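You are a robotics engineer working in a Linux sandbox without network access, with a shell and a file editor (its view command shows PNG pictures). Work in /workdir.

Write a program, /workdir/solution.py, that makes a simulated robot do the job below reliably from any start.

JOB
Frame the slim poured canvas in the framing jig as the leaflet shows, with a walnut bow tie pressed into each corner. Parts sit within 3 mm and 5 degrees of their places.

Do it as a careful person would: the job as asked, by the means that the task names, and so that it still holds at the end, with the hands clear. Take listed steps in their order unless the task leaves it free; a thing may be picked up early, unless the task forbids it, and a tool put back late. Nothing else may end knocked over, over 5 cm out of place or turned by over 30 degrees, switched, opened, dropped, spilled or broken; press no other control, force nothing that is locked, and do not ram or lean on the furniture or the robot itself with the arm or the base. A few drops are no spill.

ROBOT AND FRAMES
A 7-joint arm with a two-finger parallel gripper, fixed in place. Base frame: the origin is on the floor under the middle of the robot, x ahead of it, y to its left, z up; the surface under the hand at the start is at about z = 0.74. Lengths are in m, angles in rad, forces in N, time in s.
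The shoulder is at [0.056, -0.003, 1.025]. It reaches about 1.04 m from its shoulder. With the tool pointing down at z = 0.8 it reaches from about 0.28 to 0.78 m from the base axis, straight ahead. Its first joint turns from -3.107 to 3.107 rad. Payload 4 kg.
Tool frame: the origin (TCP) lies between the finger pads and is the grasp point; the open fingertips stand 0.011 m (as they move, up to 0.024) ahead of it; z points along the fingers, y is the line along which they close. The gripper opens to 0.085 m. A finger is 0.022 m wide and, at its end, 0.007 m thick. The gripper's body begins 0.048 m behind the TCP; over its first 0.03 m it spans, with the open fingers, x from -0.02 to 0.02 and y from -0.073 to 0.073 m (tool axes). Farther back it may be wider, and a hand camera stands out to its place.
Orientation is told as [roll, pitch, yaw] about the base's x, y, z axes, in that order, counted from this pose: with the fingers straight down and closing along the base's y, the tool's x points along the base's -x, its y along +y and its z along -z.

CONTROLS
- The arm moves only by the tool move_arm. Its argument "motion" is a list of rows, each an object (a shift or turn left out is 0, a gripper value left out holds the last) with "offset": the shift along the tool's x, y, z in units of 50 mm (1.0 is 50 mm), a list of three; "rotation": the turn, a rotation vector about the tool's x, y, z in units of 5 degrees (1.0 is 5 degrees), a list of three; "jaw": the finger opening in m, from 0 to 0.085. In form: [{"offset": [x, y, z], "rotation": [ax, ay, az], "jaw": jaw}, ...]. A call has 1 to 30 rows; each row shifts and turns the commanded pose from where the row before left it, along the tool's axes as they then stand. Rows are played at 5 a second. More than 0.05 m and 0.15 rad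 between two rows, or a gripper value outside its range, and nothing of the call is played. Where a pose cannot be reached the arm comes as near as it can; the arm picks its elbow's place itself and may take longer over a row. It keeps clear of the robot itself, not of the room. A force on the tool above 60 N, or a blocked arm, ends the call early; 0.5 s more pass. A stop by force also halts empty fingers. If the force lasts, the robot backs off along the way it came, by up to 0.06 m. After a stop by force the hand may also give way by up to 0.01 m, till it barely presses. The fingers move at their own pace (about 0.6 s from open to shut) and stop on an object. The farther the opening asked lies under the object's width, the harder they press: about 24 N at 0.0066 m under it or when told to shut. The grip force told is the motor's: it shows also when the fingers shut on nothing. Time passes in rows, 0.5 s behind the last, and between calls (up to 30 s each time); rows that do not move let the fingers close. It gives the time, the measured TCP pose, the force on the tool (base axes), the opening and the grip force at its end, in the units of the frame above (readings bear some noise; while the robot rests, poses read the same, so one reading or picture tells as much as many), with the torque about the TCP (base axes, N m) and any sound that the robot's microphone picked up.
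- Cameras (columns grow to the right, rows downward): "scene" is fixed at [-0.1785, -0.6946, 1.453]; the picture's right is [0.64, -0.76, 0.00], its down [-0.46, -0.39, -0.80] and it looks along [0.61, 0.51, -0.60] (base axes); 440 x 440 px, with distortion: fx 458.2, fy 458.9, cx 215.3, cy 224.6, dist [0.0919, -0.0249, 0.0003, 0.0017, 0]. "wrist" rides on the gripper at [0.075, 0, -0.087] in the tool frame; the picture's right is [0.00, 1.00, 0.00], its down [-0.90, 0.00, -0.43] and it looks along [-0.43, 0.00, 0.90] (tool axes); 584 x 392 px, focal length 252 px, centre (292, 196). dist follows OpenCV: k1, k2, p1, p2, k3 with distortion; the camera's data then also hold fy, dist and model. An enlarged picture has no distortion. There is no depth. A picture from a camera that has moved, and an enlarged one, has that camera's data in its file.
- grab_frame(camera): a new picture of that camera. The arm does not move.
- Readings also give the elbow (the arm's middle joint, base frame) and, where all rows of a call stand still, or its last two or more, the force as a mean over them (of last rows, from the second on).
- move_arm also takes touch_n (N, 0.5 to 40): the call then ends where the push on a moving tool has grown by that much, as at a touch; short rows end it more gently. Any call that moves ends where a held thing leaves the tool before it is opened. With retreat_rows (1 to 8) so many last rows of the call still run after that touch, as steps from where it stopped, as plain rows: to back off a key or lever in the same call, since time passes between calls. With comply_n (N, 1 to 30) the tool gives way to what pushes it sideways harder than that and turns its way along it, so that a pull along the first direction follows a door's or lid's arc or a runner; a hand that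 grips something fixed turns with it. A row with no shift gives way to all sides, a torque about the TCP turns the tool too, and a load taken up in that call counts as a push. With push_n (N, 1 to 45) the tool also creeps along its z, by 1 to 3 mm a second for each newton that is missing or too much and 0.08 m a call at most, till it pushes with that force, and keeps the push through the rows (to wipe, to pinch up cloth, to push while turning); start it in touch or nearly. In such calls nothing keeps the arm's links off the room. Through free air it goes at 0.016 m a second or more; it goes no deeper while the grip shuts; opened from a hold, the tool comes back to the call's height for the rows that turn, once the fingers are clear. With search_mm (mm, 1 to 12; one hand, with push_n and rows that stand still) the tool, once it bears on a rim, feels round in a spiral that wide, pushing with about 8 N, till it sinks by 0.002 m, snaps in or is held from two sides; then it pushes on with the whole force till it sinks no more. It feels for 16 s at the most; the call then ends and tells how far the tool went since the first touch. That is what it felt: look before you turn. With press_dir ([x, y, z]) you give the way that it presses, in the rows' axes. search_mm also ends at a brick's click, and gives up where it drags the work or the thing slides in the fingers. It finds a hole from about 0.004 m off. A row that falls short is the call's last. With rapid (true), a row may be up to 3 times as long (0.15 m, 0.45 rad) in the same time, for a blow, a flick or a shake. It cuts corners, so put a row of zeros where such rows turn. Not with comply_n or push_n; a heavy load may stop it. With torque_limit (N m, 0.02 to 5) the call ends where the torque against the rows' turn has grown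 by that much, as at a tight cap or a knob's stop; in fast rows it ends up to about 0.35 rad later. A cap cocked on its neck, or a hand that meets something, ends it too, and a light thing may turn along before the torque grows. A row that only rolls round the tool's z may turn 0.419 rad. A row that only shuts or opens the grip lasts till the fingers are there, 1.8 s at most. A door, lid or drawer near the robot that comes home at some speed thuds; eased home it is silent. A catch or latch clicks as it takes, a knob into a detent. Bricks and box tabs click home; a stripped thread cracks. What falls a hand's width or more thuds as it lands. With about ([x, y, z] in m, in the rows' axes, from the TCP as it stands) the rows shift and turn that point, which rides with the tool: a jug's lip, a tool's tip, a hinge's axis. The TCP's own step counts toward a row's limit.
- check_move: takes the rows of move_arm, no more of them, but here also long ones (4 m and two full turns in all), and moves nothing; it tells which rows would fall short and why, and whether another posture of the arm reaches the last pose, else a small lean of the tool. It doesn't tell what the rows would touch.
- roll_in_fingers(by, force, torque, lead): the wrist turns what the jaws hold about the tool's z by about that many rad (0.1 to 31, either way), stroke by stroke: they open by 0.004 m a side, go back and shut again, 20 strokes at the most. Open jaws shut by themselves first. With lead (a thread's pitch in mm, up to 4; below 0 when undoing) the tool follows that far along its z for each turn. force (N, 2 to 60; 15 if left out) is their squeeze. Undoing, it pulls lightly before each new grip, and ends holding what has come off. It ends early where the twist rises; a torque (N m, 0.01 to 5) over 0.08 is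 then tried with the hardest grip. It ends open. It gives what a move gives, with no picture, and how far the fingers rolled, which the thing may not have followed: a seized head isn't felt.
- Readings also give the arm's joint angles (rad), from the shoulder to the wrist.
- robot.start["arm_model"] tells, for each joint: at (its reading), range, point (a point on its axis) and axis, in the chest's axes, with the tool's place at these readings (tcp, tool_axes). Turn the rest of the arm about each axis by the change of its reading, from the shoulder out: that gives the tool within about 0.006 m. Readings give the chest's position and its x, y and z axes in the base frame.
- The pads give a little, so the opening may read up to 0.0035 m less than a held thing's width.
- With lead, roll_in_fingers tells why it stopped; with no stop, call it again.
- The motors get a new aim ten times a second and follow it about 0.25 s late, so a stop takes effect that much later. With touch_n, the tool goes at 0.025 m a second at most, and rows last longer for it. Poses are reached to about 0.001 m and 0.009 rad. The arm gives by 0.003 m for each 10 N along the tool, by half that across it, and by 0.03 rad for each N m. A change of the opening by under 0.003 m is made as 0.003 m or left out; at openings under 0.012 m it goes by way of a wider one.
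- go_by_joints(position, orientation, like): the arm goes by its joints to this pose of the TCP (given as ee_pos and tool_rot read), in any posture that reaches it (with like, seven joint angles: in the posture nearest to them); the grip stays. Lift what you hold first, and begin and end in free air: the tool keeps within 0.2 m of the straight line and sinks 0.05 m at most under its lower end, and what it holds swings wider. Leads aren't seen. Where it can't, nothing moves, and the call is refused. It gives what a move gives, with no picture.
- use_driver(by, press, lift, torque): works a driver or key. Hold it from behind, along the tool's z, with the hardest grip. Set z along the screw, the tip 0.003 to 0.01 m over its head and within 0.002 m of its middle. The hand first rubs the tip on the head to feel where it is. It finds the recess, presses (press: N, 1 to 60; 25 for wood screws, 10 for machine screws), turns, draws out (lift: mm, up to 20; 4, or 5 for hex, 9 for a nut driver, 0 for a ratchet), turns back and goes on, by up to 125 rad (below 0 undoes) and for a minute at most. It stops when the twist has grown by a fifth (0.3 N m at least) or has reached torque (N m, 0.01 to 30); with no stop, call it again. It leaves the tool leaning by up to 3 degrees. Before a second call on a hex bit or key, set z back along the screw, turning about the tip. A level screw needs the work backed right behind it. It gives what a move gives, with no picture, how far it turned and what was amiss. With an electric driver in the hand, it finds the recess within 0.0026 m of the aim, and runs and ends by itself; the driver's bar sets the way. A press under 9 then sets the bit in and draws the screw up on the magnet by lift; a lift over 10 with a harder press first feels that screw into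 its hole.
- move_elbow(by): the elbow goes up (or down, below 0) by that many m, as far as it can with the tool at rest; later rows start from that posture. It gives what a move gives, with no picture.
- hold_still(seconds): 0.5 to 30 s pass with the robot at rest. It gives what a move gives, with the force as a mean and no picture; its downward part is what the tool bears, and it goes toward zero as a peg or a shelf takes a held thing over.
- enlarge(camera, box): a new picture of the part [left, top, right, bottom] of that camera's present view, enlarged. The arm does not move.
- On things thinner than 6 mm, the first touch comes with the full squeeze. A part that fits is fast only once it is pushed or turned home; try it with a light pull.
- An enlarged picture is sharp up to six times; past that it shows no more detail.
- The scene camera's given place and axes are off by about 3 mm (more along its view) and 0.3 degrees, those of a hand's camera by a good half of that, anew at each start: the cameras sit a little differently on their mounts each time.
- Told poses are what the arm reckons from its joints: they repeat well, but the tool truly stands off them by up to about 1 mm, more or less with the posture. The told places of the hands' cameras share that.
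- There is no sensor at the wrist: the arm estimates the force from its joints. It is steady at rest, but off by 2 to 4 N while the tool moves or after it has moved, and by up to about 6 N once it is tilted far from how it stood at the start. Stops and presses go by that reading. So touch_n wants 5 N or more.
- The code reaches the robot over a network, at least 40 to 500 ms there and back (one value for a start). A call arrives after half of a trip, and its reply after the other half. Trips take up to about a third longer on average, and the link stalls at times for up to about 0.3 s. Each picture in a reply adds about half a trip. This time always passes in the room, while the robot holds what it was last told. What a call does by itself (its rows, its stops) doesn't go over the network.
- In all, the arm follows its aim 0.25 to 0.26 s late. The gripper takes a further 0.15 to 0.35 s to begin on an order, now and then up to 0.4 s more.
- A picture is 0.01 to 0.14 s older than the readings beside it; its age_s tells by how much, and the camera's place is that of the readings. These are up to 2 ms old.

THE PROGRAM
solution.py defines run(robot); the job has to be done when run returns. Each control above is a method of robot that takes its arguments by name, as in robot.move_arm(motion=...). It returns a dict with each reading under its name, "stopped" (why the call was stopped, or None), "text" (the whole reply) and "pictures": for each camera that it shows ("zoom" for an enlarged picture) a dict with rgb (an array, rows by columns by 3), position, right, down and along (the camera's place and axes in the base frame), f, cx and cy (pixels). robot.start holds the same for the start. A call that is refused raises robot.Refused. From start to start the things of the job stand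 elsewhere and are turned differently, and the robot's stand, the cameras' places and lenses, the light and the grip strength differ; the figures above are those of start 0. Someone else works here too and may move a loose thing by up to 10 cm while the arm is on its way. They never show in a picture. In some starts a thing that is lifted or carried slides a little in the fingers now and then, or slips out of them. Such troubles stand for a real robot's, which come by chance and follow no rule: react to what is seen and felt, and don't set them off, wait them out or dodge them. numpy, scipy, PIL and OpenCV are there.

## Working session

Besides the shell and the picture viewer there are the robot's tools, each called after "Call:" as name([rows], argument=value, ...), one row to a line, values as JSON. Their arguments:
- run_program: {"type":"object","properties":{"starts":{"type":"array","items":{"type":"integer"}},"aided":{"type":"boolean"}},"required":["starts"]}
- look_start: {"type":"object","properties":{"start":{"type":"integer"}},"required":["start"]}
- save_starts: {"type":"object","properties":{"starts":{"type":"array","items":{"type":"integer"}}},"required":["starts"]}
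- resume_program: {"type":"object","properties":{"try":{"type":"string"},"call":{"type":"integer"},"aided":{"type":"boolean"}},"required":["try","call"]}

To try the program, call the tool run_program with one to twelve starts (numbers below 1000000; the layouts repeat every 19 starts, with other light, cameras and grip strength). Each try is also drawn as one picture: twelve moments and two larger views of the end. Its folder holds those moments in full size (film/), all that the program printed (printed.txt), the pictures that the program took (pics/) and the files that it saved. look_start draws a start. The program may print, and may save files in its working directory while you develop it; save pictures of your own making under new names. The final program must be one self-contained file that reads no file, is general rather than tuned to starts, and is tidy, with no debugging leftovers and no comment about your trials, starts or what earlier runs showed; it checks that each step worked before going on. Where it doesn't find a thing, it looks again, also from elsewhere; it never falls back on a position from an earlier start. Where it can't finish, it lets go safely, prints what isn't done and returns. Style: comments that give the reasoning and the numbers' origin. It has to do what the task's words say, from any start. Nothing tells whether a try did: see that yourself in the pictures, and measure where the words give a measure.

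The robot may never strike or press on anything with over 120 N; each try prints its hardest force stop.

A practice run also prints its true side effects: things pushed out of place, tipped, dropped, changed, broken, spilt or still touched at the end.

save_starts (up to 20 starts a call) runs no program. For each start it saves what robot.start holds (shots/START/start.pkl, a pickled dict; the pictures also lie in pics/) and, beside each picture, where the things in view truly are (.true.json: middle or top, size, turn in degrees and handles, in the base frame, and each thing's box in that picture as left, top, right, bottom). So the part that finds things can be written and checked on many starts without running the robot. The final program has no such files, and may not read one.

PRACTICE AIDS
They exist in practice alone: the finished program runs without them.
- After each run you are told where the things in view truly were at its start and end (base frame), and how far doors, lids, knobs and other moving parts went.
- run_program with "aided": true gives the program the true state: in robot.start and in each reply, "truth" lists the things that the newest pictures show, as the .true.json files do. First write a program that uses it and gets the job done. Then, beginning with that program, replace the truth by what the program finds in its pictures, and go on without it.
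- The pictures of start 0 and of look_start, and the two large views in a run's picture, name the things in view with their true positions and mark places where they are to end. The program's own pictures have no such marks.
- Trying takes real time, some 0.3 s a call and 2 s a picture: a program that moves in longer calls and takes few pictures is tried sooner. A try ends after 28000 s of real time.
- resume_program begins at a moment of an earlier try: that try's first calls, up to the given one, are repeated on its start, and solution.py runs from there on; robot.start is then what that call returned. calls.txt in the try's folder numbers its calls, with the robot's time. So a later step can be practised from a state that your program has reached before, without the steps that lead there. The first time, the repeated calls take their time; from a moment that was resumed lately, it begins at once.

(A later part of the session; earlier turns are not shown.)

Call:
run_program(starts=[0])

```text
start 0: the program ran to its end; ended at 17 s after 10 calls; force stops 0; side effects: none; picture: runs/003_start0/film.png
truly, at the start (base frame, m): long frame bar middle [0.417, 0.209, 0.749], turned -39.0 degrees; short frame bar middle [0.346, -0.338, 0.749], turned -150.0 degrees; long frame bar middle [0.564, 0.214, 0.749], turned -89.0 degrees; short frame bar middle [0.35, -0.171, 0.749], turned 121.0 degrees; walnut bow tie middle [0.359, -0.551, 0.747], turned 46.0 degrees; walnut bow tie middle [0.483, -0.378, 0.747], turned -106.0 degrees; walnut bow tie middle [0.434, -0.508, 0.747], turned 2.0 degrees; walnut bow tie middle [0.524, -0.459, 0.747], turned 69.0 degrees; slim poured canvas middle [0.662, 0.223, 0.75], turned -111.0 degrees
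truly, at the end (base frame, m): long frame bar middle [0.417, 0.209, 0.749], turned -39.0 degrees; short frame bar middle [0.346, -0.338, 0.749], turned -150.0 degrees; long frame bar middle [0.564, 0.214, 0.749], turned -89.0 degrees; short frame bar middle [0.35, -0.171, 0.749], turned 121.0 degrees; walnut bow tie middle [0.359, -0.551, 0.747], turned 46.0 degrees; walnut bow tie middle [0.483, -0.378, 0.747], turned -106.0 degrees; walnut bow tie middle [0.434, -0.508, 0.747], turned 2.0 degrees; walnut bow tie middle [0.524, -0.459, 0.747], turned 69.0 degrees; slim poured canvas middle [0.662, 0.223, 0.75], turned -111.0 degrees; frame leaflet middle [0.798, -0.251, 0.873], turned -91.0 degrees
0.22, -1.084, 2.04, -0.559, 0.813, -2.4]
elbow: [0.0491, 0.0972, 1.4341]
chest position: [-0.0002, -0.0001, 1.0247]
chest axes: [[1.0, 0.0, 0.0], [0.0, 1.0, 0.0], [0.0, 0.0, 1.0]]
dict_keys(['stopped', 'text', 'taken', 'pictures']) taken
2.47 times; it has an f, cx and cy of its own {'position': array([-0.1785, -0.6946,  1.453 ]), 'right': array([ 0.6445, -0.7646,  0.    ]), 'down': array([-0.4626, -0.39  , -0.7962]), 'along': array([ 0.6088,  0.5132, -0.605 ]), 'f': 1130.9, 'cx': -104.0, 'cy': 352.8, 'age_s': 0.067, 'rgb': (440, 440, 3)}
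time_s: 9.0
ee_pos: [0.55, -0.0997, 0.9797]
tool_rot: [-0.001, -0.899, 0.005]
force: [-0.3, 0.6, 3.0]
wrist_torque: [0.02, 0.26, 0.09]
grip_width: 0.0853
grip_force: 0.1
joint angles: [-1.248, 0.459, -1.115, 2.309, -0.426, -0.293, -2.3]
elbow: [0.109, -0.1751, 1.404]
chest position: [-0.0002, -0.0001, 1.0247]
chest axes: [[1.0, 0.0, 0.0], [0.0, 1.0, 0.0], [0.0, 0.0, 1.0]]
1.96 times; it has an f, cx and cy of its own {'position': array([ 0.4353, -0.1004,  0.9752]), 'right': array([-0.0032,  1.    , -0.0013]), 'down': array([0.2259, 0.002 , 0.9741]), 'along': array([ 0.9741,  0.0028, -0.2258]), 'f': 493.4, 'cx': 292.0, 'cy': 384.2, 'age_s': 0.047, 'rgb': (392, 584, 3)}
time_s: 14.7
ee_pos: [0.5502, -0.1, 0.8799]
tool_rot: [0.004, -0.002, 0.003]
force: [0.1, 1.7, -1.0]
wrist_torque: [-0.19, -0.08, 0.11]
grip_width: 0.0853
grip_force: 0.1
joint angles: [-0.091, 0.613, 0.183, 1.573, -0.133, 0.967, -2.82]
elbow: [0.3008, -0.0269, 1.3681]
chest position: [-0.0002, -0.0001, 1.0247]
chest axes: [[1.0, 0.0, 0.0], [0.0, 1.0, 0.0], [0.0, 0.0, 1.0]]
dict_keys(['stopped', 'text', 'time_s', 'ee_pos', 'tool_rot', 'force', 'wrist_torque', 'grip_width', 'grip_force', 'joint angles', 'elbow', "joints allow a turn about the tool's z of", 'chest position', 'chest axes', 'pictures']) time_s: 16.3
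ee_pos: [0.5495, -0.0997, 0.8898]
tool_rot: [0.004, -0.002, 0.003]
force: [-0.4, 0.5, -1.1]
wrist_torque: [-0.1, -0.23, 0.06]
grip_width: 0.0853
grip_force: 0.1
joint angles: [-0.087, 0.599, 0.187, 1.564, -0.129, 0.991, -2.824]
elbow: [0.297, -0.0261, 1.3719]
joints allow a turn about the tool's z of: [1.047, -6.283]
chest position: [-0.0002, -0.0001, 1.0247]
chest axes: [[1.0, 0.0, 0.0], [0.0, 1.0, 0.0], [0.0, 0.0, 1.0]] dict_keys([])
dict_keys(['stopped', 'text', 'would fall short', 'pictures']) would fall short: row 1 (row 1: joint 4 at its end (1 is at the shoulder); short by 0.181 m and 0.0 rad; no clear posture reaches the last pose from here)
```

```bash
cd /workdir; ls -R runs/003_start0; cat runs/003_start0/calls.txt; head -5 runs/003_start0/printed.txt
```

```text
runs/003_start0:
calls.txt
film
film.png
pics
printed.txt
solution.py

runs/003_start0/film:
00_0s.png
01_0s.png
02_9s.png
03_9s.png
04_9s.png
05_9s.png
06_15s.png
07_15s.png
08_15s.png
09_15s.png
10_17s.png
11_17s.png

runs/003_start0/pics:
000_scene.json
000_scene.png
000_wrist.json
000_wrist.png
002_wrist.json
002_wrist.png
003_zoom.json
003_zoom.png
006_wrist.json
006_wrist.png
007_zoom.json
007_zoom.png
010_wrist.json
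010_wrist.png
1 3.7 s go_by_joints
2 4.1 s grab_frame
3 4.6 s enlarge
4 9.0 s go_by_joints
5 9.3 s grab_frame
6 9.8 s enlarge
7 14.7 s go_by_joints
8 15.1 s grab_frame
9 16.3 s move_arm
10 16.6 s check_move
['Refused', 'start']
time_s: 3.7
ee_pos: [0.4501, -0.0501, 1.0506]
tool_rot: [0.002, -0.495, 0.002]
force: [0.2, 0.3, 2.8]
```

View /workdir/runs/003_start0/film.png

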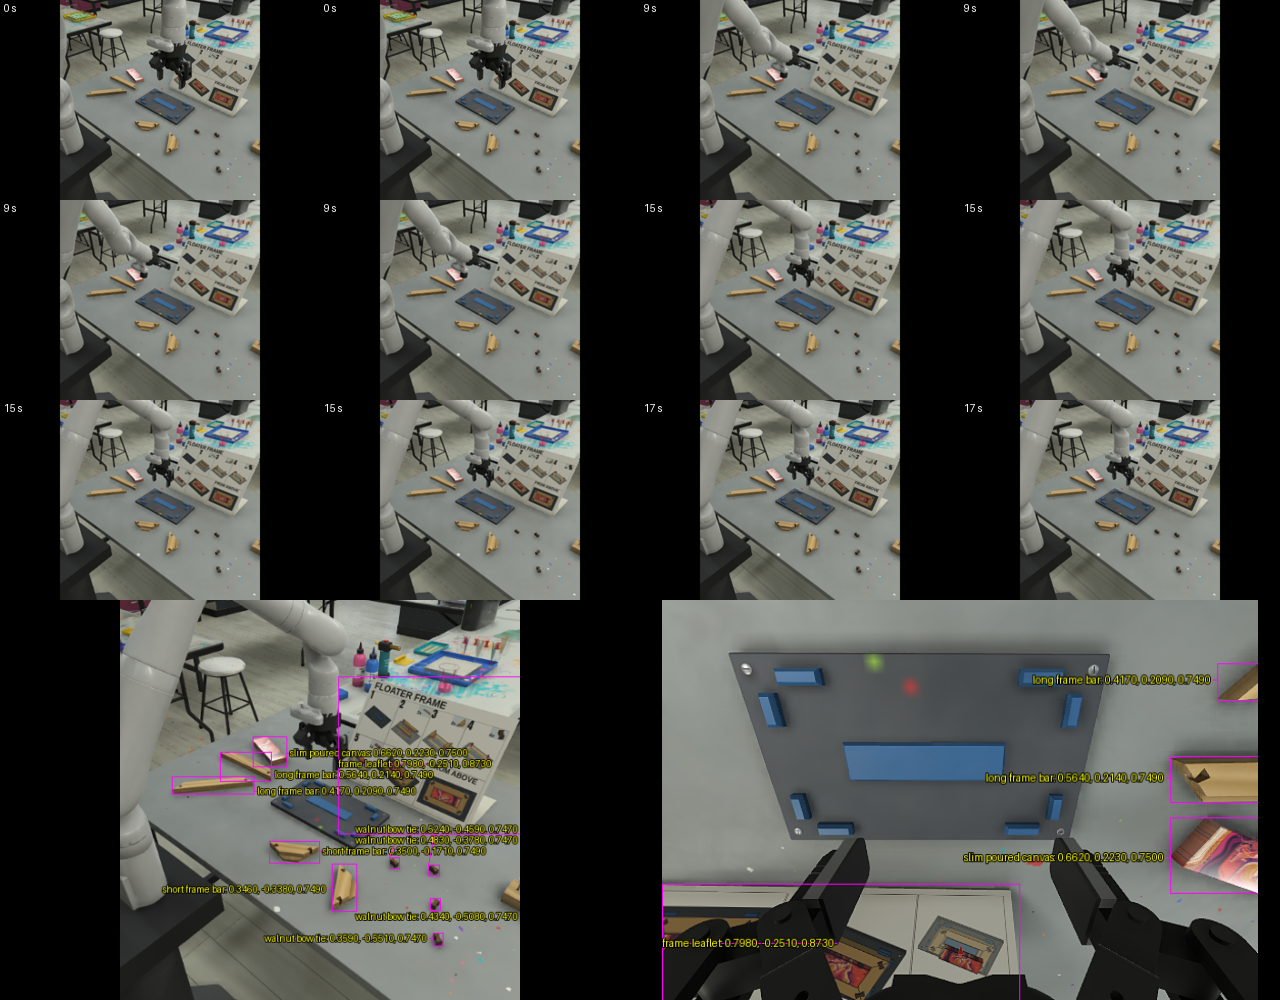

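View /workdir/runs/003_start0/pics/003_zoom.png

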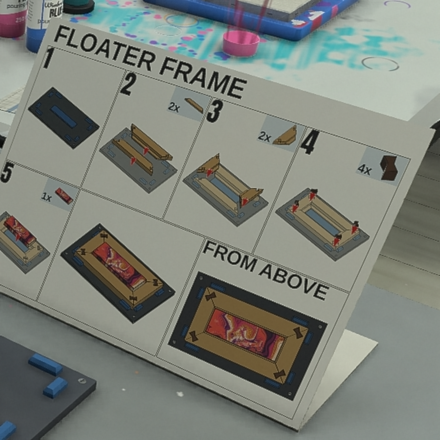

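View /workdir/runs/003_start0/pics/002_wrist.png

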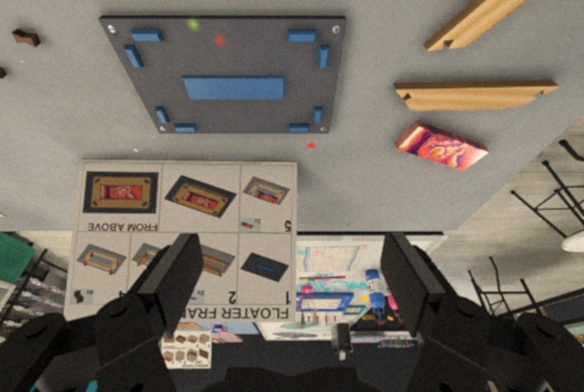

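```bash
cd /workdir; cat > solution.py <<'E'
import numpy as np, pickle
from scipy.spatial.transform import Rotation as Rot
R0=np.diag([-1.,1,-1])
def proj(p,X):
    d=np.asarray(X)-p['position']
    return np.array([p['cx']+p['f']*d@p['right']/(d@p['along']),p['cy']+p['f']*d@p['down']/(d@p['along'])])
def run(robot):
    def go(p,o):
        r=robot.go_by_joints(position=list(p),orientation=list(o)); return r
    def zoom(X,w):
        p=robot.grab_frame(camera='wrist')['pictures']['wrist']
        u,v=proj(p,X); h=w*392/584
        r=robot.enlarge(camera='wrist',box=[int(u-w/2),int(v-h/2),int(u+w/2),int(v+h/2)]); print(r['text'])
    r=go([0.55,-0.25,1.05],[0,-0.7,0])
    p=robot.grab_frame(camera='wrist')['pictures']['wrist']
    for X in [(0.78,-0.17,0.90),(0.78,-0.33,0.90),(0.74,-0.17,0.8),(0.74,-0.33,0.8)]:
        u,v=proj(p,X); w=140;h=w*392/584
        r=robot.enlarge(camera='wrist',box=[int(u-w/2),int(v-h/2),int(u+w/2),int(v+h/2)]); print(r['text'])
    go([0.42,-0.338,0.82],[0,0,0]); zoom((0.346,-0.338,0.749),260)
    go([0.35,-0.171,0.82],[0,0,0]); zoom((0.35,-0.171,0.749),260)
    go([0.483,-0.378,0.80],[0,0,0]); zoom((0.483,-0.378,0.747),100)
    go([0.55,-0.378,0.80],[0,0,0]); zoom((0.483,-0.378,0.747),100)
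    go([0.6,-0.08,0.86],[0,0,0]); zoom((0.54,-0.19,0.75),150); zoom((0.54,-0.08,0.75),150)
E
```

```text
(no output)
```

Call:
run_program(starts=[0])

```text
start 0: the program crashed; ended at 9 s after 9 calls; force stops 0; side effects: none; picture: runs/004_start0/film.png
truly, at the start (base frame, m): long frame bar middle [0.417, 0.209, 0.749], turned -39.0 degrees; short frame bar middle [0.346, -0.338, 0.749], turned -150.0 degrees; long frame bar middle [0.564, 0.214, 0.749], turned -89.0 degrees; short frame bar middle [0.35, -0.171, 0.749], turned 121.0 degrees; walnut bow tie middle [0.359, -0.551, 0.747], turned 46.0 degrees; walnut bow tie middle [0.483, -0.378, 0.747], turned -106.0 degrees; walnut bow tie middle [0.434, -0.508, 0.747], turned 2.0 degrees; walnut bow tie middle [0.524, -0.459, 0.747], turned 69.0 degrees; slim poured canvas middle [0.662, 0.223, 0.75], turned -111.0 degrees
truly, at the end (base frame, m): long frame bar middle [0.417, 0.209, 0.749], turned -39.0 degrees; short frame bar middle [0.346, -0.338, 0.749], turned -150.0 degrees; long frame bar middle [0.564, 0.214, 0.749], turned -89.0 degrees; short frame bar middle [0.35, -0.171, 0.749], turned 121.0 degrees; walnut bow tie middle [0.359, -0.551, 0.747], turned 46.0 degrees; walnut bow tie middle [0.483, -0.378, 0.747], turned -106.0 degrees; walnut bow tie middle [0.434, -0.508, 0.747], turned 2.0 degrees; walnut bow tie middle [0.524, -0.459, 0.747], turned 69.0 degrees; slim poured canvas middle [0.662, 0.223, 0.75], turned -111.0 degrees; comb tine middle [0.566, -0.626, 0.773], turned -90.0 degrees; tine holder middle [0.565, -0.665, 0.754], turned -92.0 degrees; frame leaflet middle [0.798, -0.251, 0.873], turned -91.0 degrees
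4.17 times; it has an f, cx and cy of its own
4.17 times; it has an f, cx and cy of its own
4.17 times; it has an f, cx and cy of its own
4.17 times; it has an f, cx and cy of its own
Traceback (most recent call last):
  File "solution.py", line 19, in run
    go([0.42,-0.338,0.82],[0,0,0]); zoom((0.346,-0.338,0.749),260)
                                    ~~~~^^^^^^^^^^^^^^^^^^^^^^^^^^
  File "solution.py", line 13, in zoom
    r=robot.enlarge(camera='wrist',box=[int(u-w/2),int(v-h/2),int(u+w/2),int(v+h/2)]); print(r['text'])
Refused: -10 is not a number from 0 to 392
```

```bash
cd /workdir; cat > mont.py <<'E'
import sys
from PIL import Image
out=sys.argv[1]; n=int(sys.argv[2]); fs=sys.argv[3:]
rot=False
if fs[0]=='-r': rot=True; fs=fs[1:]
ims=[Image.open(f).convert('RGB') for f in fs]
if rot: ims=[i.rotate(180) for i in ims]
w=max(i.width for i in ims);h=max(i.height for i in ims)
M=Image.new('RGB',(w*n,h*((len(ims)+n-1)//n)))
for k,i in enumerate(ims): M.paste(i,(k%n*w,k//n*h))
M.save(out)
E
python3 mont.py m1.png 2 -r runs/004_start0/pics/*zoom.png
python3 - <<'E'
s=open('solution.py').read()
s=s.replace("u,v=proj(p,X); h=w*392/584\n","u,v=proj(p,X); h=w*392/584; u=np.clip(u,w/2,584-w/2); v=np.clip(v,h/2,392-h/2)\n")
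a=s.index("    r=go([0.55,-0.25"); b=s.index("    go([0.42")
open('solution.py','w').write(s[:a]+s[b:])
E
```

```text
(no output)
```

View /workdir/m1.png

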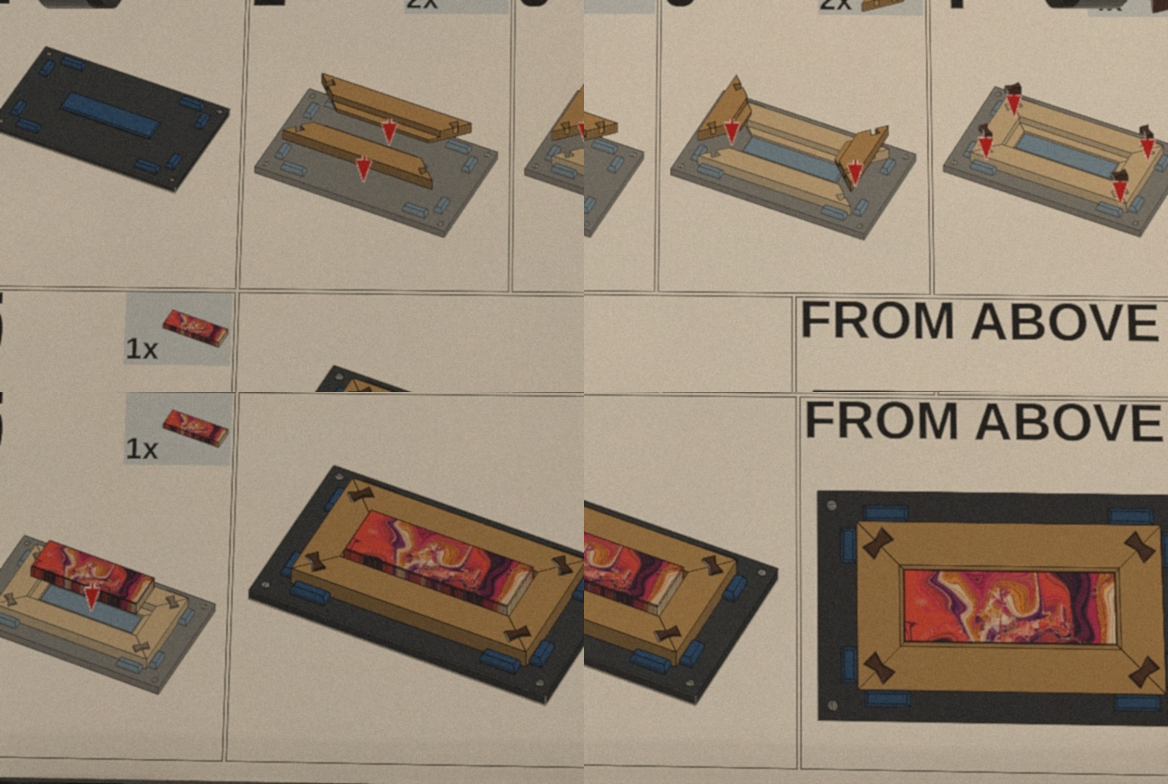

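Call:
run_program(starts=[0])

```text
start 0: the program ran to its end; ended at 20 s after 17 calls; force stops 0; side effects: none; picture: runs/005_start0/film.png
truly, at the start (base frame, m): long frame bar middle [0.417, 0.209, 0.749], turned -39.0 degrees; short frame bar middle [0.346, -0.338, 0.749], turned -150.0 degrees; long frame bar middle [0.564, 0.214, 0.749], turned -89.0 degrees; short frame bar middle [0.35, -0.171, 0.749], turned 121.0 degrees; walnut bow tie middle [0.359, -0.551, 0.747], turned 46.0 degrees; walnut bow tie middle [0.483, -0.378, 0.747], turned -106.0 degrees; walnut bow tie middle [0.434, -0.508, 0.747], turned 2.0 degrees; walnut bow tie middle [0.524, -0.459, 0.747], turned 69.0 degrees; slim poured canvas middle [0.662, 0.223, 0.75], turned -111.0 degrees
truly, at the end (base frame, m): long frame bar middle [0.417, 0.209, 0.749], turned -39.0 degrees; short frame bar middle [0.346, -0.338, 0.749], turned -150.0 degrees; long frame bar middle [0.564, 0.214, 0.749], turned -89.0 degrees; short frame bar middle [0.35, -0.171, 0.749], turned 121.0 degrees; walnut bow tie middle [0.359, -0.551, 0.747], turned 46.0 degrees; walnut bow tie middle [0.483, -0.378, 0.747], turned -106.0 degrees; walnut bow tie middle [0.434, -0.508, 0.747], turned 2.0 degrees; walnut bow tie middle [0.524, -0.459, 0.747], turned 69.0 degrees; slim poured canvas middle [0.662, 0.223, 0.75], turned -111.0 degrees; frame leaflet middle [0.798, -0.251, 0.873], turned -91.0 degrees
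2.25 times; it has an f, cx and cy of its own
2.25 times; it has an f, cx and cy of its own
5.84 times; it has an f, cx and cy of its own
5.84 times; it has an f, cx and cy of its own
3.89 times; it has an f, cx and cy of its own
3.89 times; it has an f, cx and cy of its own
```

```bash
cd /workdir; python3 mont.py m1.png 3 runs/005_start0/pics/*zoom.png; python3 mont.py m2.png 3 runs/005_start0/pics/0*[1-9]_wrist.png; ls runs/005_start0/pics/
```

```text
000_scene.json
000_scene.png
000_wrist.json
000_wrist.png
002_wrist.json
002_wrist.png
003_zoom.json
003_zoom.png
006_wrist.json
006_wrist.png
007_zoom.json
007_zoom.png
009_wrist.json
009_wrist.png
010_zoom.json
010_zoom.png
013_wrist.json
013_wrist.png
014_zoom.json
014_zoom.png
016_wrist.json
016_wrist.png
017_zoom.json
017_zoom.png
019_wrist.json
019_wrist.png
020_zoom.json
020_zoom.png
```

View /workdir/m1.png

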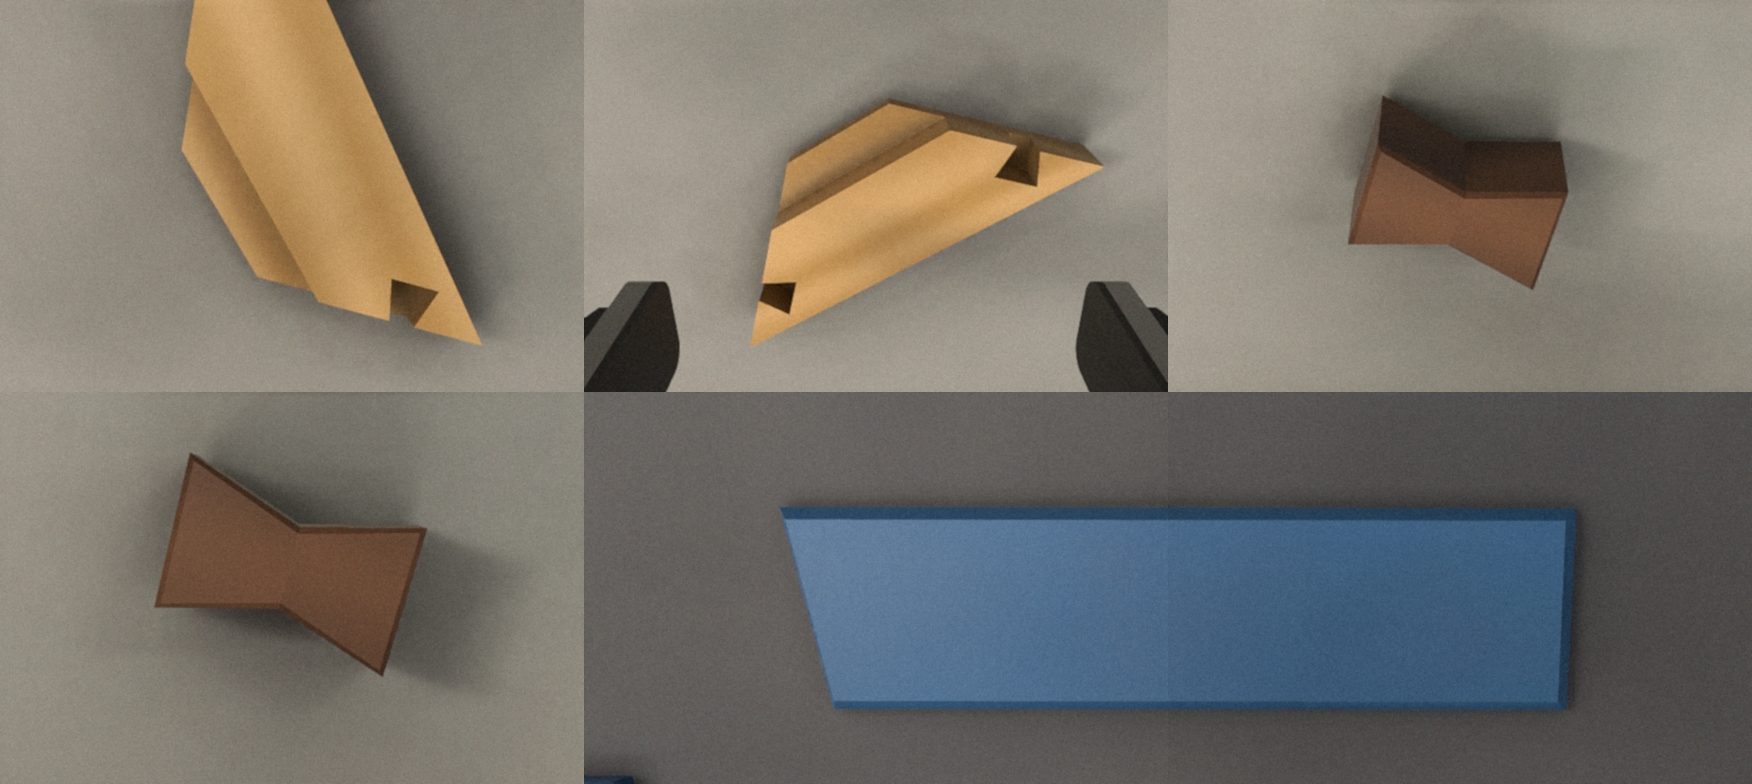

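View /workdir/m2.png

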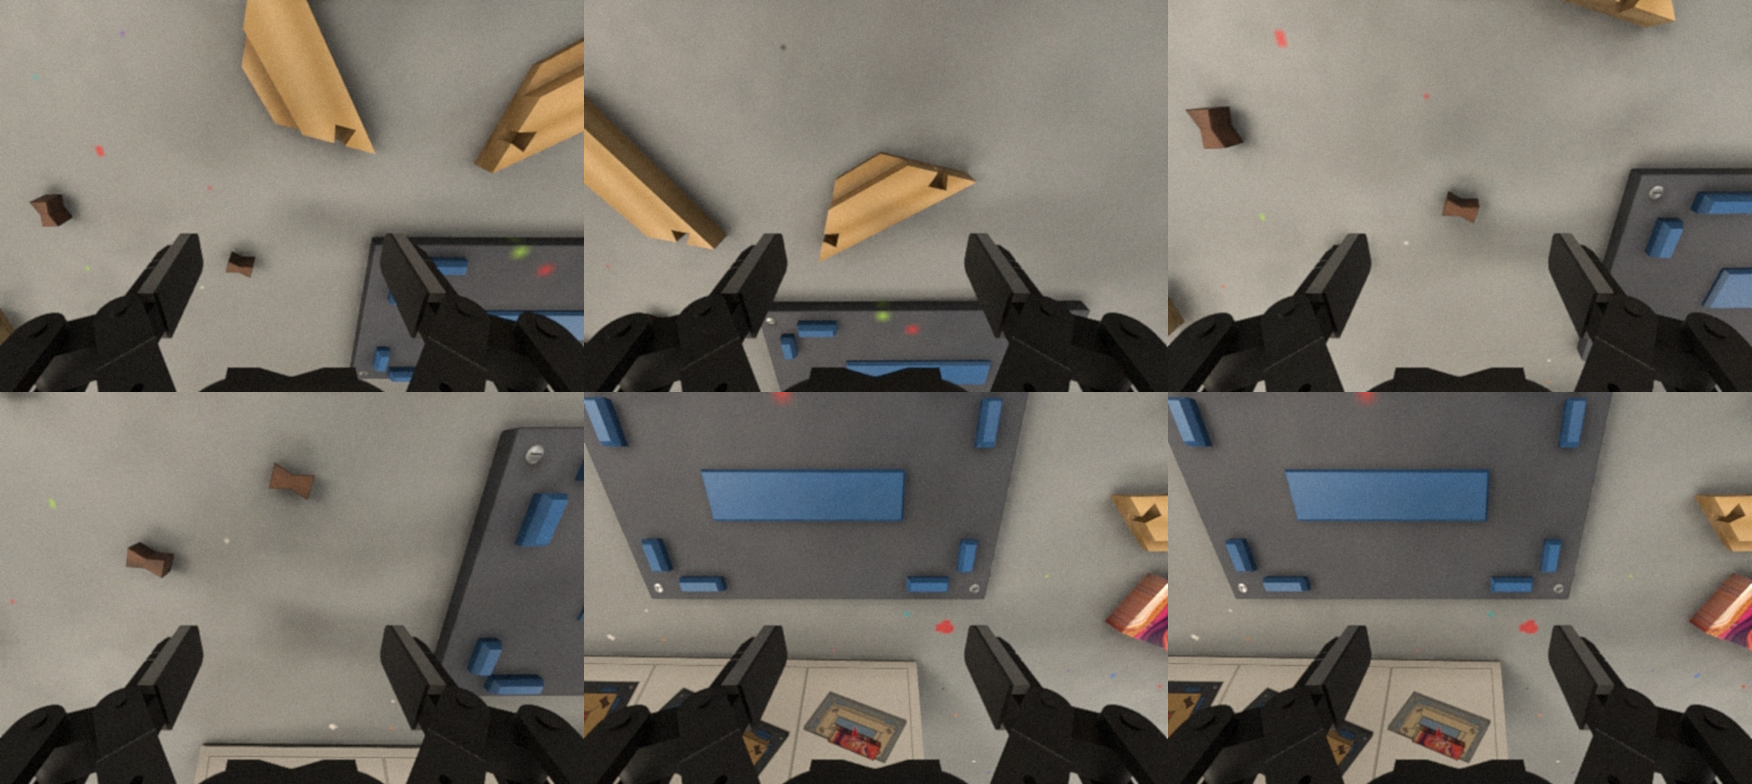

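```bash
cd /workdir; cat > solution.py <<'E'
import numpy as np, pickle
from scipy.spatial.transform import Rotation as Rot
R0=np.diag([-1.,1,-1])
CAM=np.array([0.075,0,-0.087])
def proj(p,X):
    d=np.asarray(X)-p['position']
    return np.array([p['cx']+p['f']*d@p['right']/(d@p['along']),p['cy']+p['f']*d@p['down']/(d@p['along'])])
def run(robot):
    log=[]
    def go(p,o):
        r=robot.go_by_joints(position=[float(x) for x in p],orientation=[float(x) for x in o]); log.append(('go',r)); return r
    def look(X,yaw,h,pitch=0,back=0.03):
        R=Rot.from_euler('xyz',[0,pitch,yaw]).as_matrix()@R0
        p=np.array(X)-R@np.array([back,0,h])
        try: return go(p,[0,pitch,yaw])
        except robot.Refused as e: print('refused',e)
    def zoom(X,w,tag):
        p=robot.grab_frame(camera='wrist')['pictures']['wrist']
        log.append((tag+'_full',p))
        for x in X:
            u,v=proj(p,x); h=w*392/584; u=np.clip(u,w/2,584-w/2); v=np.clip(v,h/2,392-h/2)
            r=robot.enlarge(camera='wrist',box=[int(u-w/2),int(v-h/2),int(u+w/2),int(v+h/2)]); log.append((tag,r['pictures']['zoom']))
    def pr(t,r): print(t,r['time_s'],r['ee_pos'],r['tool_rot'],r['force'],r['grip_width'],r['stopped'])
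    pr('go',go([0.5,-0.1,0.9],[0,0,1.5]))
    for k in range(3): pr('zero',robot.move_arm(motion=[{'offset':[0,0,0]}]))
    for k in range(6): pr('x+.2',robot.move_arm(motion=[{'offset':[0.004,0,0]}]))
    for k in range(6): pr('x-.2',robot.move_arm(motion=[{'offset':[-0.004,0,0]}]))
    for k in range(6): pr('y+.2',robot.move_arm(motion=[{'offset':[0,0.004,0]}]))
    for k in range(6): pr('y-.2',robot.move_arm(motion=[{'offset':[0,-0.004,0]}]))
    for k in range(6): pr('z+5',robot.move_arm(motion=[{'offset':[0,0,0.1]}]))
    for k in range(3): pr('z-10',robot.move_arm(motion=[{'offset':[0,0,-0.2]}]))
    for k in range(4): pr('rz',robot.move_arm(motion=[{'rotation':[0,0,0.03]}]))
    for k in range(4): pr('rx',robot.move_arm(motion=[{'rotation':[0.03,0,0]}]))
    pr('hold',robot.hold_still(seconds=2))
    J=np.array([0.537,-0.085,0.75])
    for yaw in (0.3,1.57,3.14,-1.57):
        look(J,yaw,0.17); zoom([J],330,'jig')
    for yaw,c in ((0.3,(-1,-1)),(1.57,(-1,-1)),(3.14,(-1,-1)),(-1.57,(-1,-1)),(2.3,(-1,1)),(-0.8,(-1,1))):
        X=J+np.array([c[0]*0.055,c[1]*0.105,0])
        look(X,yaw,0.06,back=0.01); zoom([X],160,'stop')
    X=np.array((0.35,-0.171,0.749))
    for yaw in (0.3,1.57,3.14,-1.57):
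        look(X,yaw,0.06,back=0.02); zoom([X],280,'bar')
    X=np.array((0.483,-0.378,0.747))
    for yaw,pitch in ((0.3,0),(1.57,0),(3.14,0),(-1.57,0),(-0.28,-0.6),(1.29,-0.6)):
        look(X,yaw,0.05,pitch,back=0.0); zoom([X],98,'tie')
    pickle.dump(log,open('log.pkl','wb'))
E
```

```text
(no output)
```

Call:
run_program(starts=[0])

```text
start 0: the program ran to its end; ended at 185 s after 106 calls; force stops 0; side effects: none; picture: runs/006_start0/film.png
truly, at the start (base frame, m): long frame bar middle [0.417, 0.209, 0.749], turned -39.0 degrees; short frame bar middle [0.346, -0.338, 0.749], turned -150.0 degrees; long frame bar middle [0.564, 0.214, 0.749], turned -89.0 degrees; short frame bar middle [0.35, -0.171, 0.749], turned 121.0 degrees; walnut bow tie middle [0.359, -0.551, 0.747], turned 46.0 degrees; walnut bow tie middle [0.483, -0.378, 0.747], turned -106.0 degrees; walnut bow tie middle [0.434, -0.508, 0.747], turned 2.0 degrees; walnut bow tie middle [0.524, -0.459, 0.747], turned 69.0 degrees; slim poured canvas middle [0.662, 0.223, 0.75], turned -111.0 degrees
truly, at the end (base frame, m): long frame bar middle [0.417, 0.209, 0.749], turned -39.0 degrees; short frame bar middle [0.334, -0.353, 0.749], turned -154.0 degrees; long frame bar middle [0.564, 0.214, 0.749], turned -89.0 degrees; short frame bar middle [0.457, -0.372, 0.749], turned 57.0 degrees; walnut bow tie middle [0.359, -0.551, 0.747], turned 46.0 degrees; walnut bow tie middle [0.489, -0.387, 0.747], turned -123.0 degrees; walnut bow tie middle [0.435, -0.505, 0.747], turned -8.0 degrees; walnut bow tie middle [0.524, -0.459, 0.747], turned 69.0 degrees; slim poured canvas middle [0.662, 0.223, 0.75], turned -111.0 degrees; comb tine middle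 [0.566, -0.626, 0.773], turned -90.0 degrees; tine holder middle [0.565, -0.665, 0.754], turned -92.0 degrees; frame leaflet middle [0.798, -0.251, 0.873], turned -91.0 degrees
0.9001] [-0.002, 0.003, 1.497] [-0.2, -0.2, -0.8] 0.0853 None
y+.2 21.6 [0.5, -0.1001, 0.9001] [-0.002, 0.003, 1.497] [-0.3, -0.4, -0.6] 0.0853 None
y+.2 22.7 [0.4991, -0.1001, 0.9001] [-0.002, 0.003, 1.497] [0.6, -0.2, -0.5] 0.0853 None
y+.2 23.7 [0.4991, -0.0999, 0.8997] [-0.002, 0.003, 1.497] [0.6, -0.2, -0.9] 0.0853 None
y+.2 24.7 [0.4991, -0.0999, 0.8998] [-0.002, 0.003, 1.497] [0.7, -0.2, -0.8] 0.0853 None
y-.2 25.8 [0.4991, -0.0999, 0.8998] [-0.002, 0.003, 1.497] [0.7, -0.3, -0.7] 0.0853 None
y-.2 26.8 [0.4991, -0.0999, 0.8998] [-0.002, 0.003, 1.497] [0.6, -0.2, -0.6] 0.0853 None
y-.2 27.9 [0.4991, -0.0999, 0.8998] [-0.002, 0.003, 1.497] [0.6, -0.2, -0.8] 0.0853 None
y-.2 28.9 [0.4991, -0.0999, 0.8998] [-0.002, 0.003, 1.497] [0.5, -0.2, -0.8] 0.0853 None
y-.2 29.9 [0.4991, -0.0999, 0.8998] [-0.002, 0.003, 1.497] [0.6, -0.1, -0.8] 0.0853 None
y-.2 31.0 [0.5007, -0.1003, 0.8999] [-0.002, 0.003, 1.497] [-0.5, 0.4, -1.0] 0.0853 None
z+5 32.0 [0.5, -0.0997, 0.8946] [0.0, 0.003, 1.497] [-0.4, -0.2, 0.8] 0.0853 None
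z+5 33.0 [0.5, -0.0993, 0.8895] [-0.002, 0.003, 1.497] [0.4, -1.1, 1.0] 0.0853 None
z+5 34.1 [0.5002, -0.0997, 0.8853] [-0.002, 0.003, 1.497] [0.4, -0.1, 1.2] 0.0853 None
z+5 35.1 [0.4999, -0.1002, 0.8799] [-0.002, 0.003, 1.497] [0.3, 0.4, 1.9] 0.0853 None
z+5 36.2 [0.4994, -0.0999, 0.875] [-0.002, 0.003, 1.497] [-0.8, 0.1, 1.4] 0.0853 None
z+5 37.2 [0.4997, -0.1, 0.8703] [0.0, 0.003, 1.497] [0.2, 0.5, 1.0] 0.0853 None
z-10 38.2 [0.4998, -0.0999, 0.8803] [-0.003, 0.003, 1.497] [0.5, 1.4, -1.0] 0.0853 None
z-10 39.3 [0.5001, -0.0998, 0.8896] [-0.002, 0.002, 1.496] [0.1, 0.7, -1.9] 0.0853 None
z-10 40.4 [0.4998, -0.0993, 0.9001] [-0.003, 0.003, 1.497] [0.1, 0.2, -1.9] 0.0853 None
rz 41.5 [0.4999, -0.0993, 0.9001] [-0.002, 0.003, 1.497] [0.4, 0.2, -1.9] 0.0853 None
rz 42.6 [0.4999, -0.0993, 0.9002] [-0.002, 0.003, 1.497] [0.2, 0.2, -1.9] 0.0853 None
rz 43.6 [0.4999, -0.0993, 0.9002] [-0.002, 0.003, 1.497] [0.3, 0.3, -1.9] 0.0853 None
rz 44.7 [0.4999, -0.0993, 0.9002] [-0.002, 0.004, 1.489] [0.2, 0.4, -1.8] 0.0853 None
rx 45.7 [0.4999, -0.0993, 0.9002] [-0.002, 0.004, 1.489] [0.3, 0.2, -1.7] 0.0853 None
rx 46.8 [0.4999, -0.0993, 0.9002] [-0.002, 0.004, 1.489] [0.2, 0.3, -1.8] 0.0853 None
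rx 47.8 [0.4996, -0.0993, 0.9001] [-0.007, -0.004, 1.489] [0.0, -0.1, -0.6] 0.0853 None
rx 48.8 [0.4998, -0.0994, 0.9002] [-0.009, -0.004, 1.489] [-0.1, 0.0, -0.7] 0.0853 None
hold 51.6 [0.4998, -0.0994, 0.9002] [-0.009, -0.004, 1.489] [0.0, 0.0, -0.6] 0.0853 None
```

```bash
cd /workdir; head -20 runs/006_start0/printed.txt; ls runs/006_start0; python3 - <<'E'
import pickle,numpy as np
from PIL import Image
L=pickle.load(open('runs/006_start0/log.pkl','rb'))
def M(tag,n,out):
    ims=[p['rgb'] for t,p in L if t in tag]
    while len(ims)%n: ims.append(ims[0]*0)
    Image.fromarray(np.vstack([np.hstack(ims[i:i+n]) for i in range(0,len(ims),n)])).save(out)
M(['stop'],3,'m1.png');M(['bar','tie'],3,'m2.png')
for t,r in L:
    if t=='go': print(r['time_s'],r['ee_pos'],r['tool_rot'],r['joint angles'])
E
```

```text
go 2.7 [0.4999, -0.0997, 0.8998] [-0.002, 0.004, 1.499] [-0.6, -0.6, -0.1] 0.0853 None
zero 3.7 [0.4998, -0.1002, 0.9002] [-0.002, 0.003, 1.497] [-0.5, -0.5, -0.1] 0.0853 None
zero 4.8 [0.4998, -0.1002, 0.9001] [-0.002, 0.003, 1.497] [-0.6, -0.6, 0.0] 0.0853 None
zero 5.8 [0.4998, -0.1002, 0.9001] [-0.002, 0.003, 1.497] [-0.7, -0.6, -0.2] 0.0853 None
x+.2 6.9 [0.4998, -0.1002, 0.9001] [-0.002, 0.003, 1.497] [-0.6, -0.6, -0.1] 0.0853 None
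x+.2 8.0 [0.4998, -0.1002, 0.9001] [-0.002, 0.003, 1.497] [-0.5, -0.7, -0.1] 0.0853 None
x+.2 9.0 [0.4998, -0.1002, 0.9001] [-0.002, 0.003, 1.497] [-0.6, -0.5, -0.1] 0.0853 None
x+.2 10.0 [0.4998, -0.1002, 0.9001] [-0.002, 0.003, 1.497] [-0.6, -0.6, -0.2] 0.0853 None
x+.2 11.1 [0.4998, -0.1016, 0.9002] [-0.002, 0.003, 1.497] [-0.5, 0.2, -0.4] 0.0853 None
x+.2 12.1 [0.4998, -0.1015, 0.9001] [-0.002, 0.003, 1.497] [-0.4, 0.1, -0.5] 0.0853 None
x-.2 13.2 [0.4998, -0.1015, 0.9001] [-0.002, 0.003, 1.497] [-0.5, 0.2, -0.4] 0.0853 None
x-.2 14.2 [0.4998, -0.1015, 0.9001] [-0.002, 0.003, 1.497] [-0.5, 0.3, -0.5] 0.0853 None
x-.2 15.3 [0.5, -0.1, 0.9] [-0.002, 0.003, 1.497] [-0.2, -0.2, -0.7] 0.0853 None
x-.2 16.3 [0.5, -0.1001, 0.9001] [-0.002, 0.003, 1.497] [0.0, -0.1, -0.6] 0.0853 None
x-.2 17.3 [0.5, -0.1001, 0.9001] [-0.002, 0.003, 1.497] [-0.2, -0.2, -0.7] 0.0853 None
x-.2 18.4 [0.5, -0.1001, 0.9001] [-0.002, 0.003, 1.497] [-0.3, -0.2, -0.8] 0.0853 None
y+.2 19.5 [0.5, -0.1001, 0.9001] [-0.002, 0.003, 1.497] [-0.3, -0.2, -0.7] 0.0853 None
y+.2 20.5 [0.5, -0.1001, 0.9001] [-0.002, 0.003, 1.497] [-0.2, -0.2, -0.8] 0.0853 None
y+.2 21.6 [0.5, -0.1001, 0.9001] [-0.002, 0.003, 1.497] [-0.3, -0.4, -0.6] 0.0853 None
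y+.2 22.7 [0.4991, -0.1001, 0.9001] [-0.002, 0.003, 1.497] [0.6, -0.2, -0.5] 0.0853 None
calls.txt
film
film.png
log.pkl
pics
printed.txt
solution.py
2.7 [0.4999, -0.0997, 0.8998] [-0.002, 0.004, 1.499] [-0.546, 0.543, -0.482, 1.705, 0.3, 0.965, -1.691]
55.6 [0.5661, -0.0764, 0.92] [0.0, 0.0, 0.304] [0.22, 0.639, 0.628, 1.482, -0.396, 1.148, -2.36]
60.0 [0.5376, -0.0552, 0.9203] [0.0, 0.005, 1.569] [-0.241, 0.534, -0.194, 1.576, 0.119, 1.044, -1.559]
65.8 [0.5071, -0.085, 0.9197] [-0.002, -0.005, 3.138] [-0.742, 0.646, -0.888, 1.646, 0.543, 1.121, -0.298]
72.5 [0.5371, -0.1152, 0.9203] [0.0, 0.002, -1.571] [-0.761, 0.728, -0.913, 1.522, 0.6, 1.192, 1.316]
83.5 [0.4915, -0.187, 0.81] [0.005, 0.0, 0.304] [0.138, 0.829, 0.901, 1.765, -0.789, 0.958, -1.742]
87.5 [0.4819, -0.1806, 0.8102] [0.0, 0.0, 1.569] [-0.309, 0.653, 0.148, 1.789, -0.138, 0.71, -1.042]
92.3 [0.4715, -0.19, 0.8098] [0.002, -0.002, 3.14] [-0.85, 0.756, -0.648, 1.787, 0.611, 0.81, -0.105]
98.3 [0.4821, -0.2004, 0.8098] [0.002, -0.002, -1.574] [-1.0, 0.901, -0.941, 1.735, 0.869, 0.979, 1.279]
105.0 [0.4756, 0.0272, 0.8102] [0.0, 0.004, 2.297] [0.527, 0.661, 0.677, 1.953, -0.606, 0.737, -0.333]
113.0 [0.4885, 0.013, 0.8105] [-0.002, -0.002, -0.798] [-0.384, 0.705, -0.618, 1.874, 0.586, 0.75, 1.778]
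117.6 [0.3689, -0.1652, 0.8091] [0.003, 0.0, 0.298] [-1.312, 1.243, -1.566, 2.117, 1.286, 1.396, 2.662]
129.5 [0.3499, -0.1507, 0.8086] [0.004, 0.004, 1.573] [-0.255, 0.473, 0.295, 2.229, -0.284, 0.475, -0.796]
134.0 [0.3299, -0.1714, 0.809] [0.0, 0.004, 3.14] [-0.92, 0.506, -0.461, 2.234, 0.473, 0.489, 0.086]
139.6 [0.3498, -0.1909, 0.8091] [-0.004, 0.0, -1.573] [-1.199, 0.691, -0.883, 2.135, 0.845, 0.721, 1.311]
150.3 [0.4825, -0.378, 0.7973] [-0.003, 0.002, 0.302] [-0.391, 0.927, 0.644, 1.393, -0.597, 1.018, -1.684]
154.7 [0.4829, -0.3783, 0.7971] [-0.004, 0.003, 1.569] [-0.771, 0.86, -0.075, 1.374, 0.072, 0.906, -0.892]
160.2 [0.4834, -0.378, 0.7972] [0.0, -0.005, 3.138] [-1.038, 0.958, -0.606, 1.347, 0.583, 1.019, 0.319]
166.6 [0.4834, -0.3777, 0.7972] [0.0, -0.002, -1.569] [-1.098, 0.998, -0.742, 1.354, 0.71, 1.059, 1.813]
172.1 [0.4562, -0.3701, 0.7887] [0.003, -0.602, -0.283] [-1.585, 1.038, -0.988, 2.018, 1.901, 0.384, 2.15]
183.9 [0.475, -0.4054, 0.7882] [0.0, -0.595, 1.293] [-1.285, 1.422, -1.147, 0.759, 0.593, 1.599, -1.211]
```

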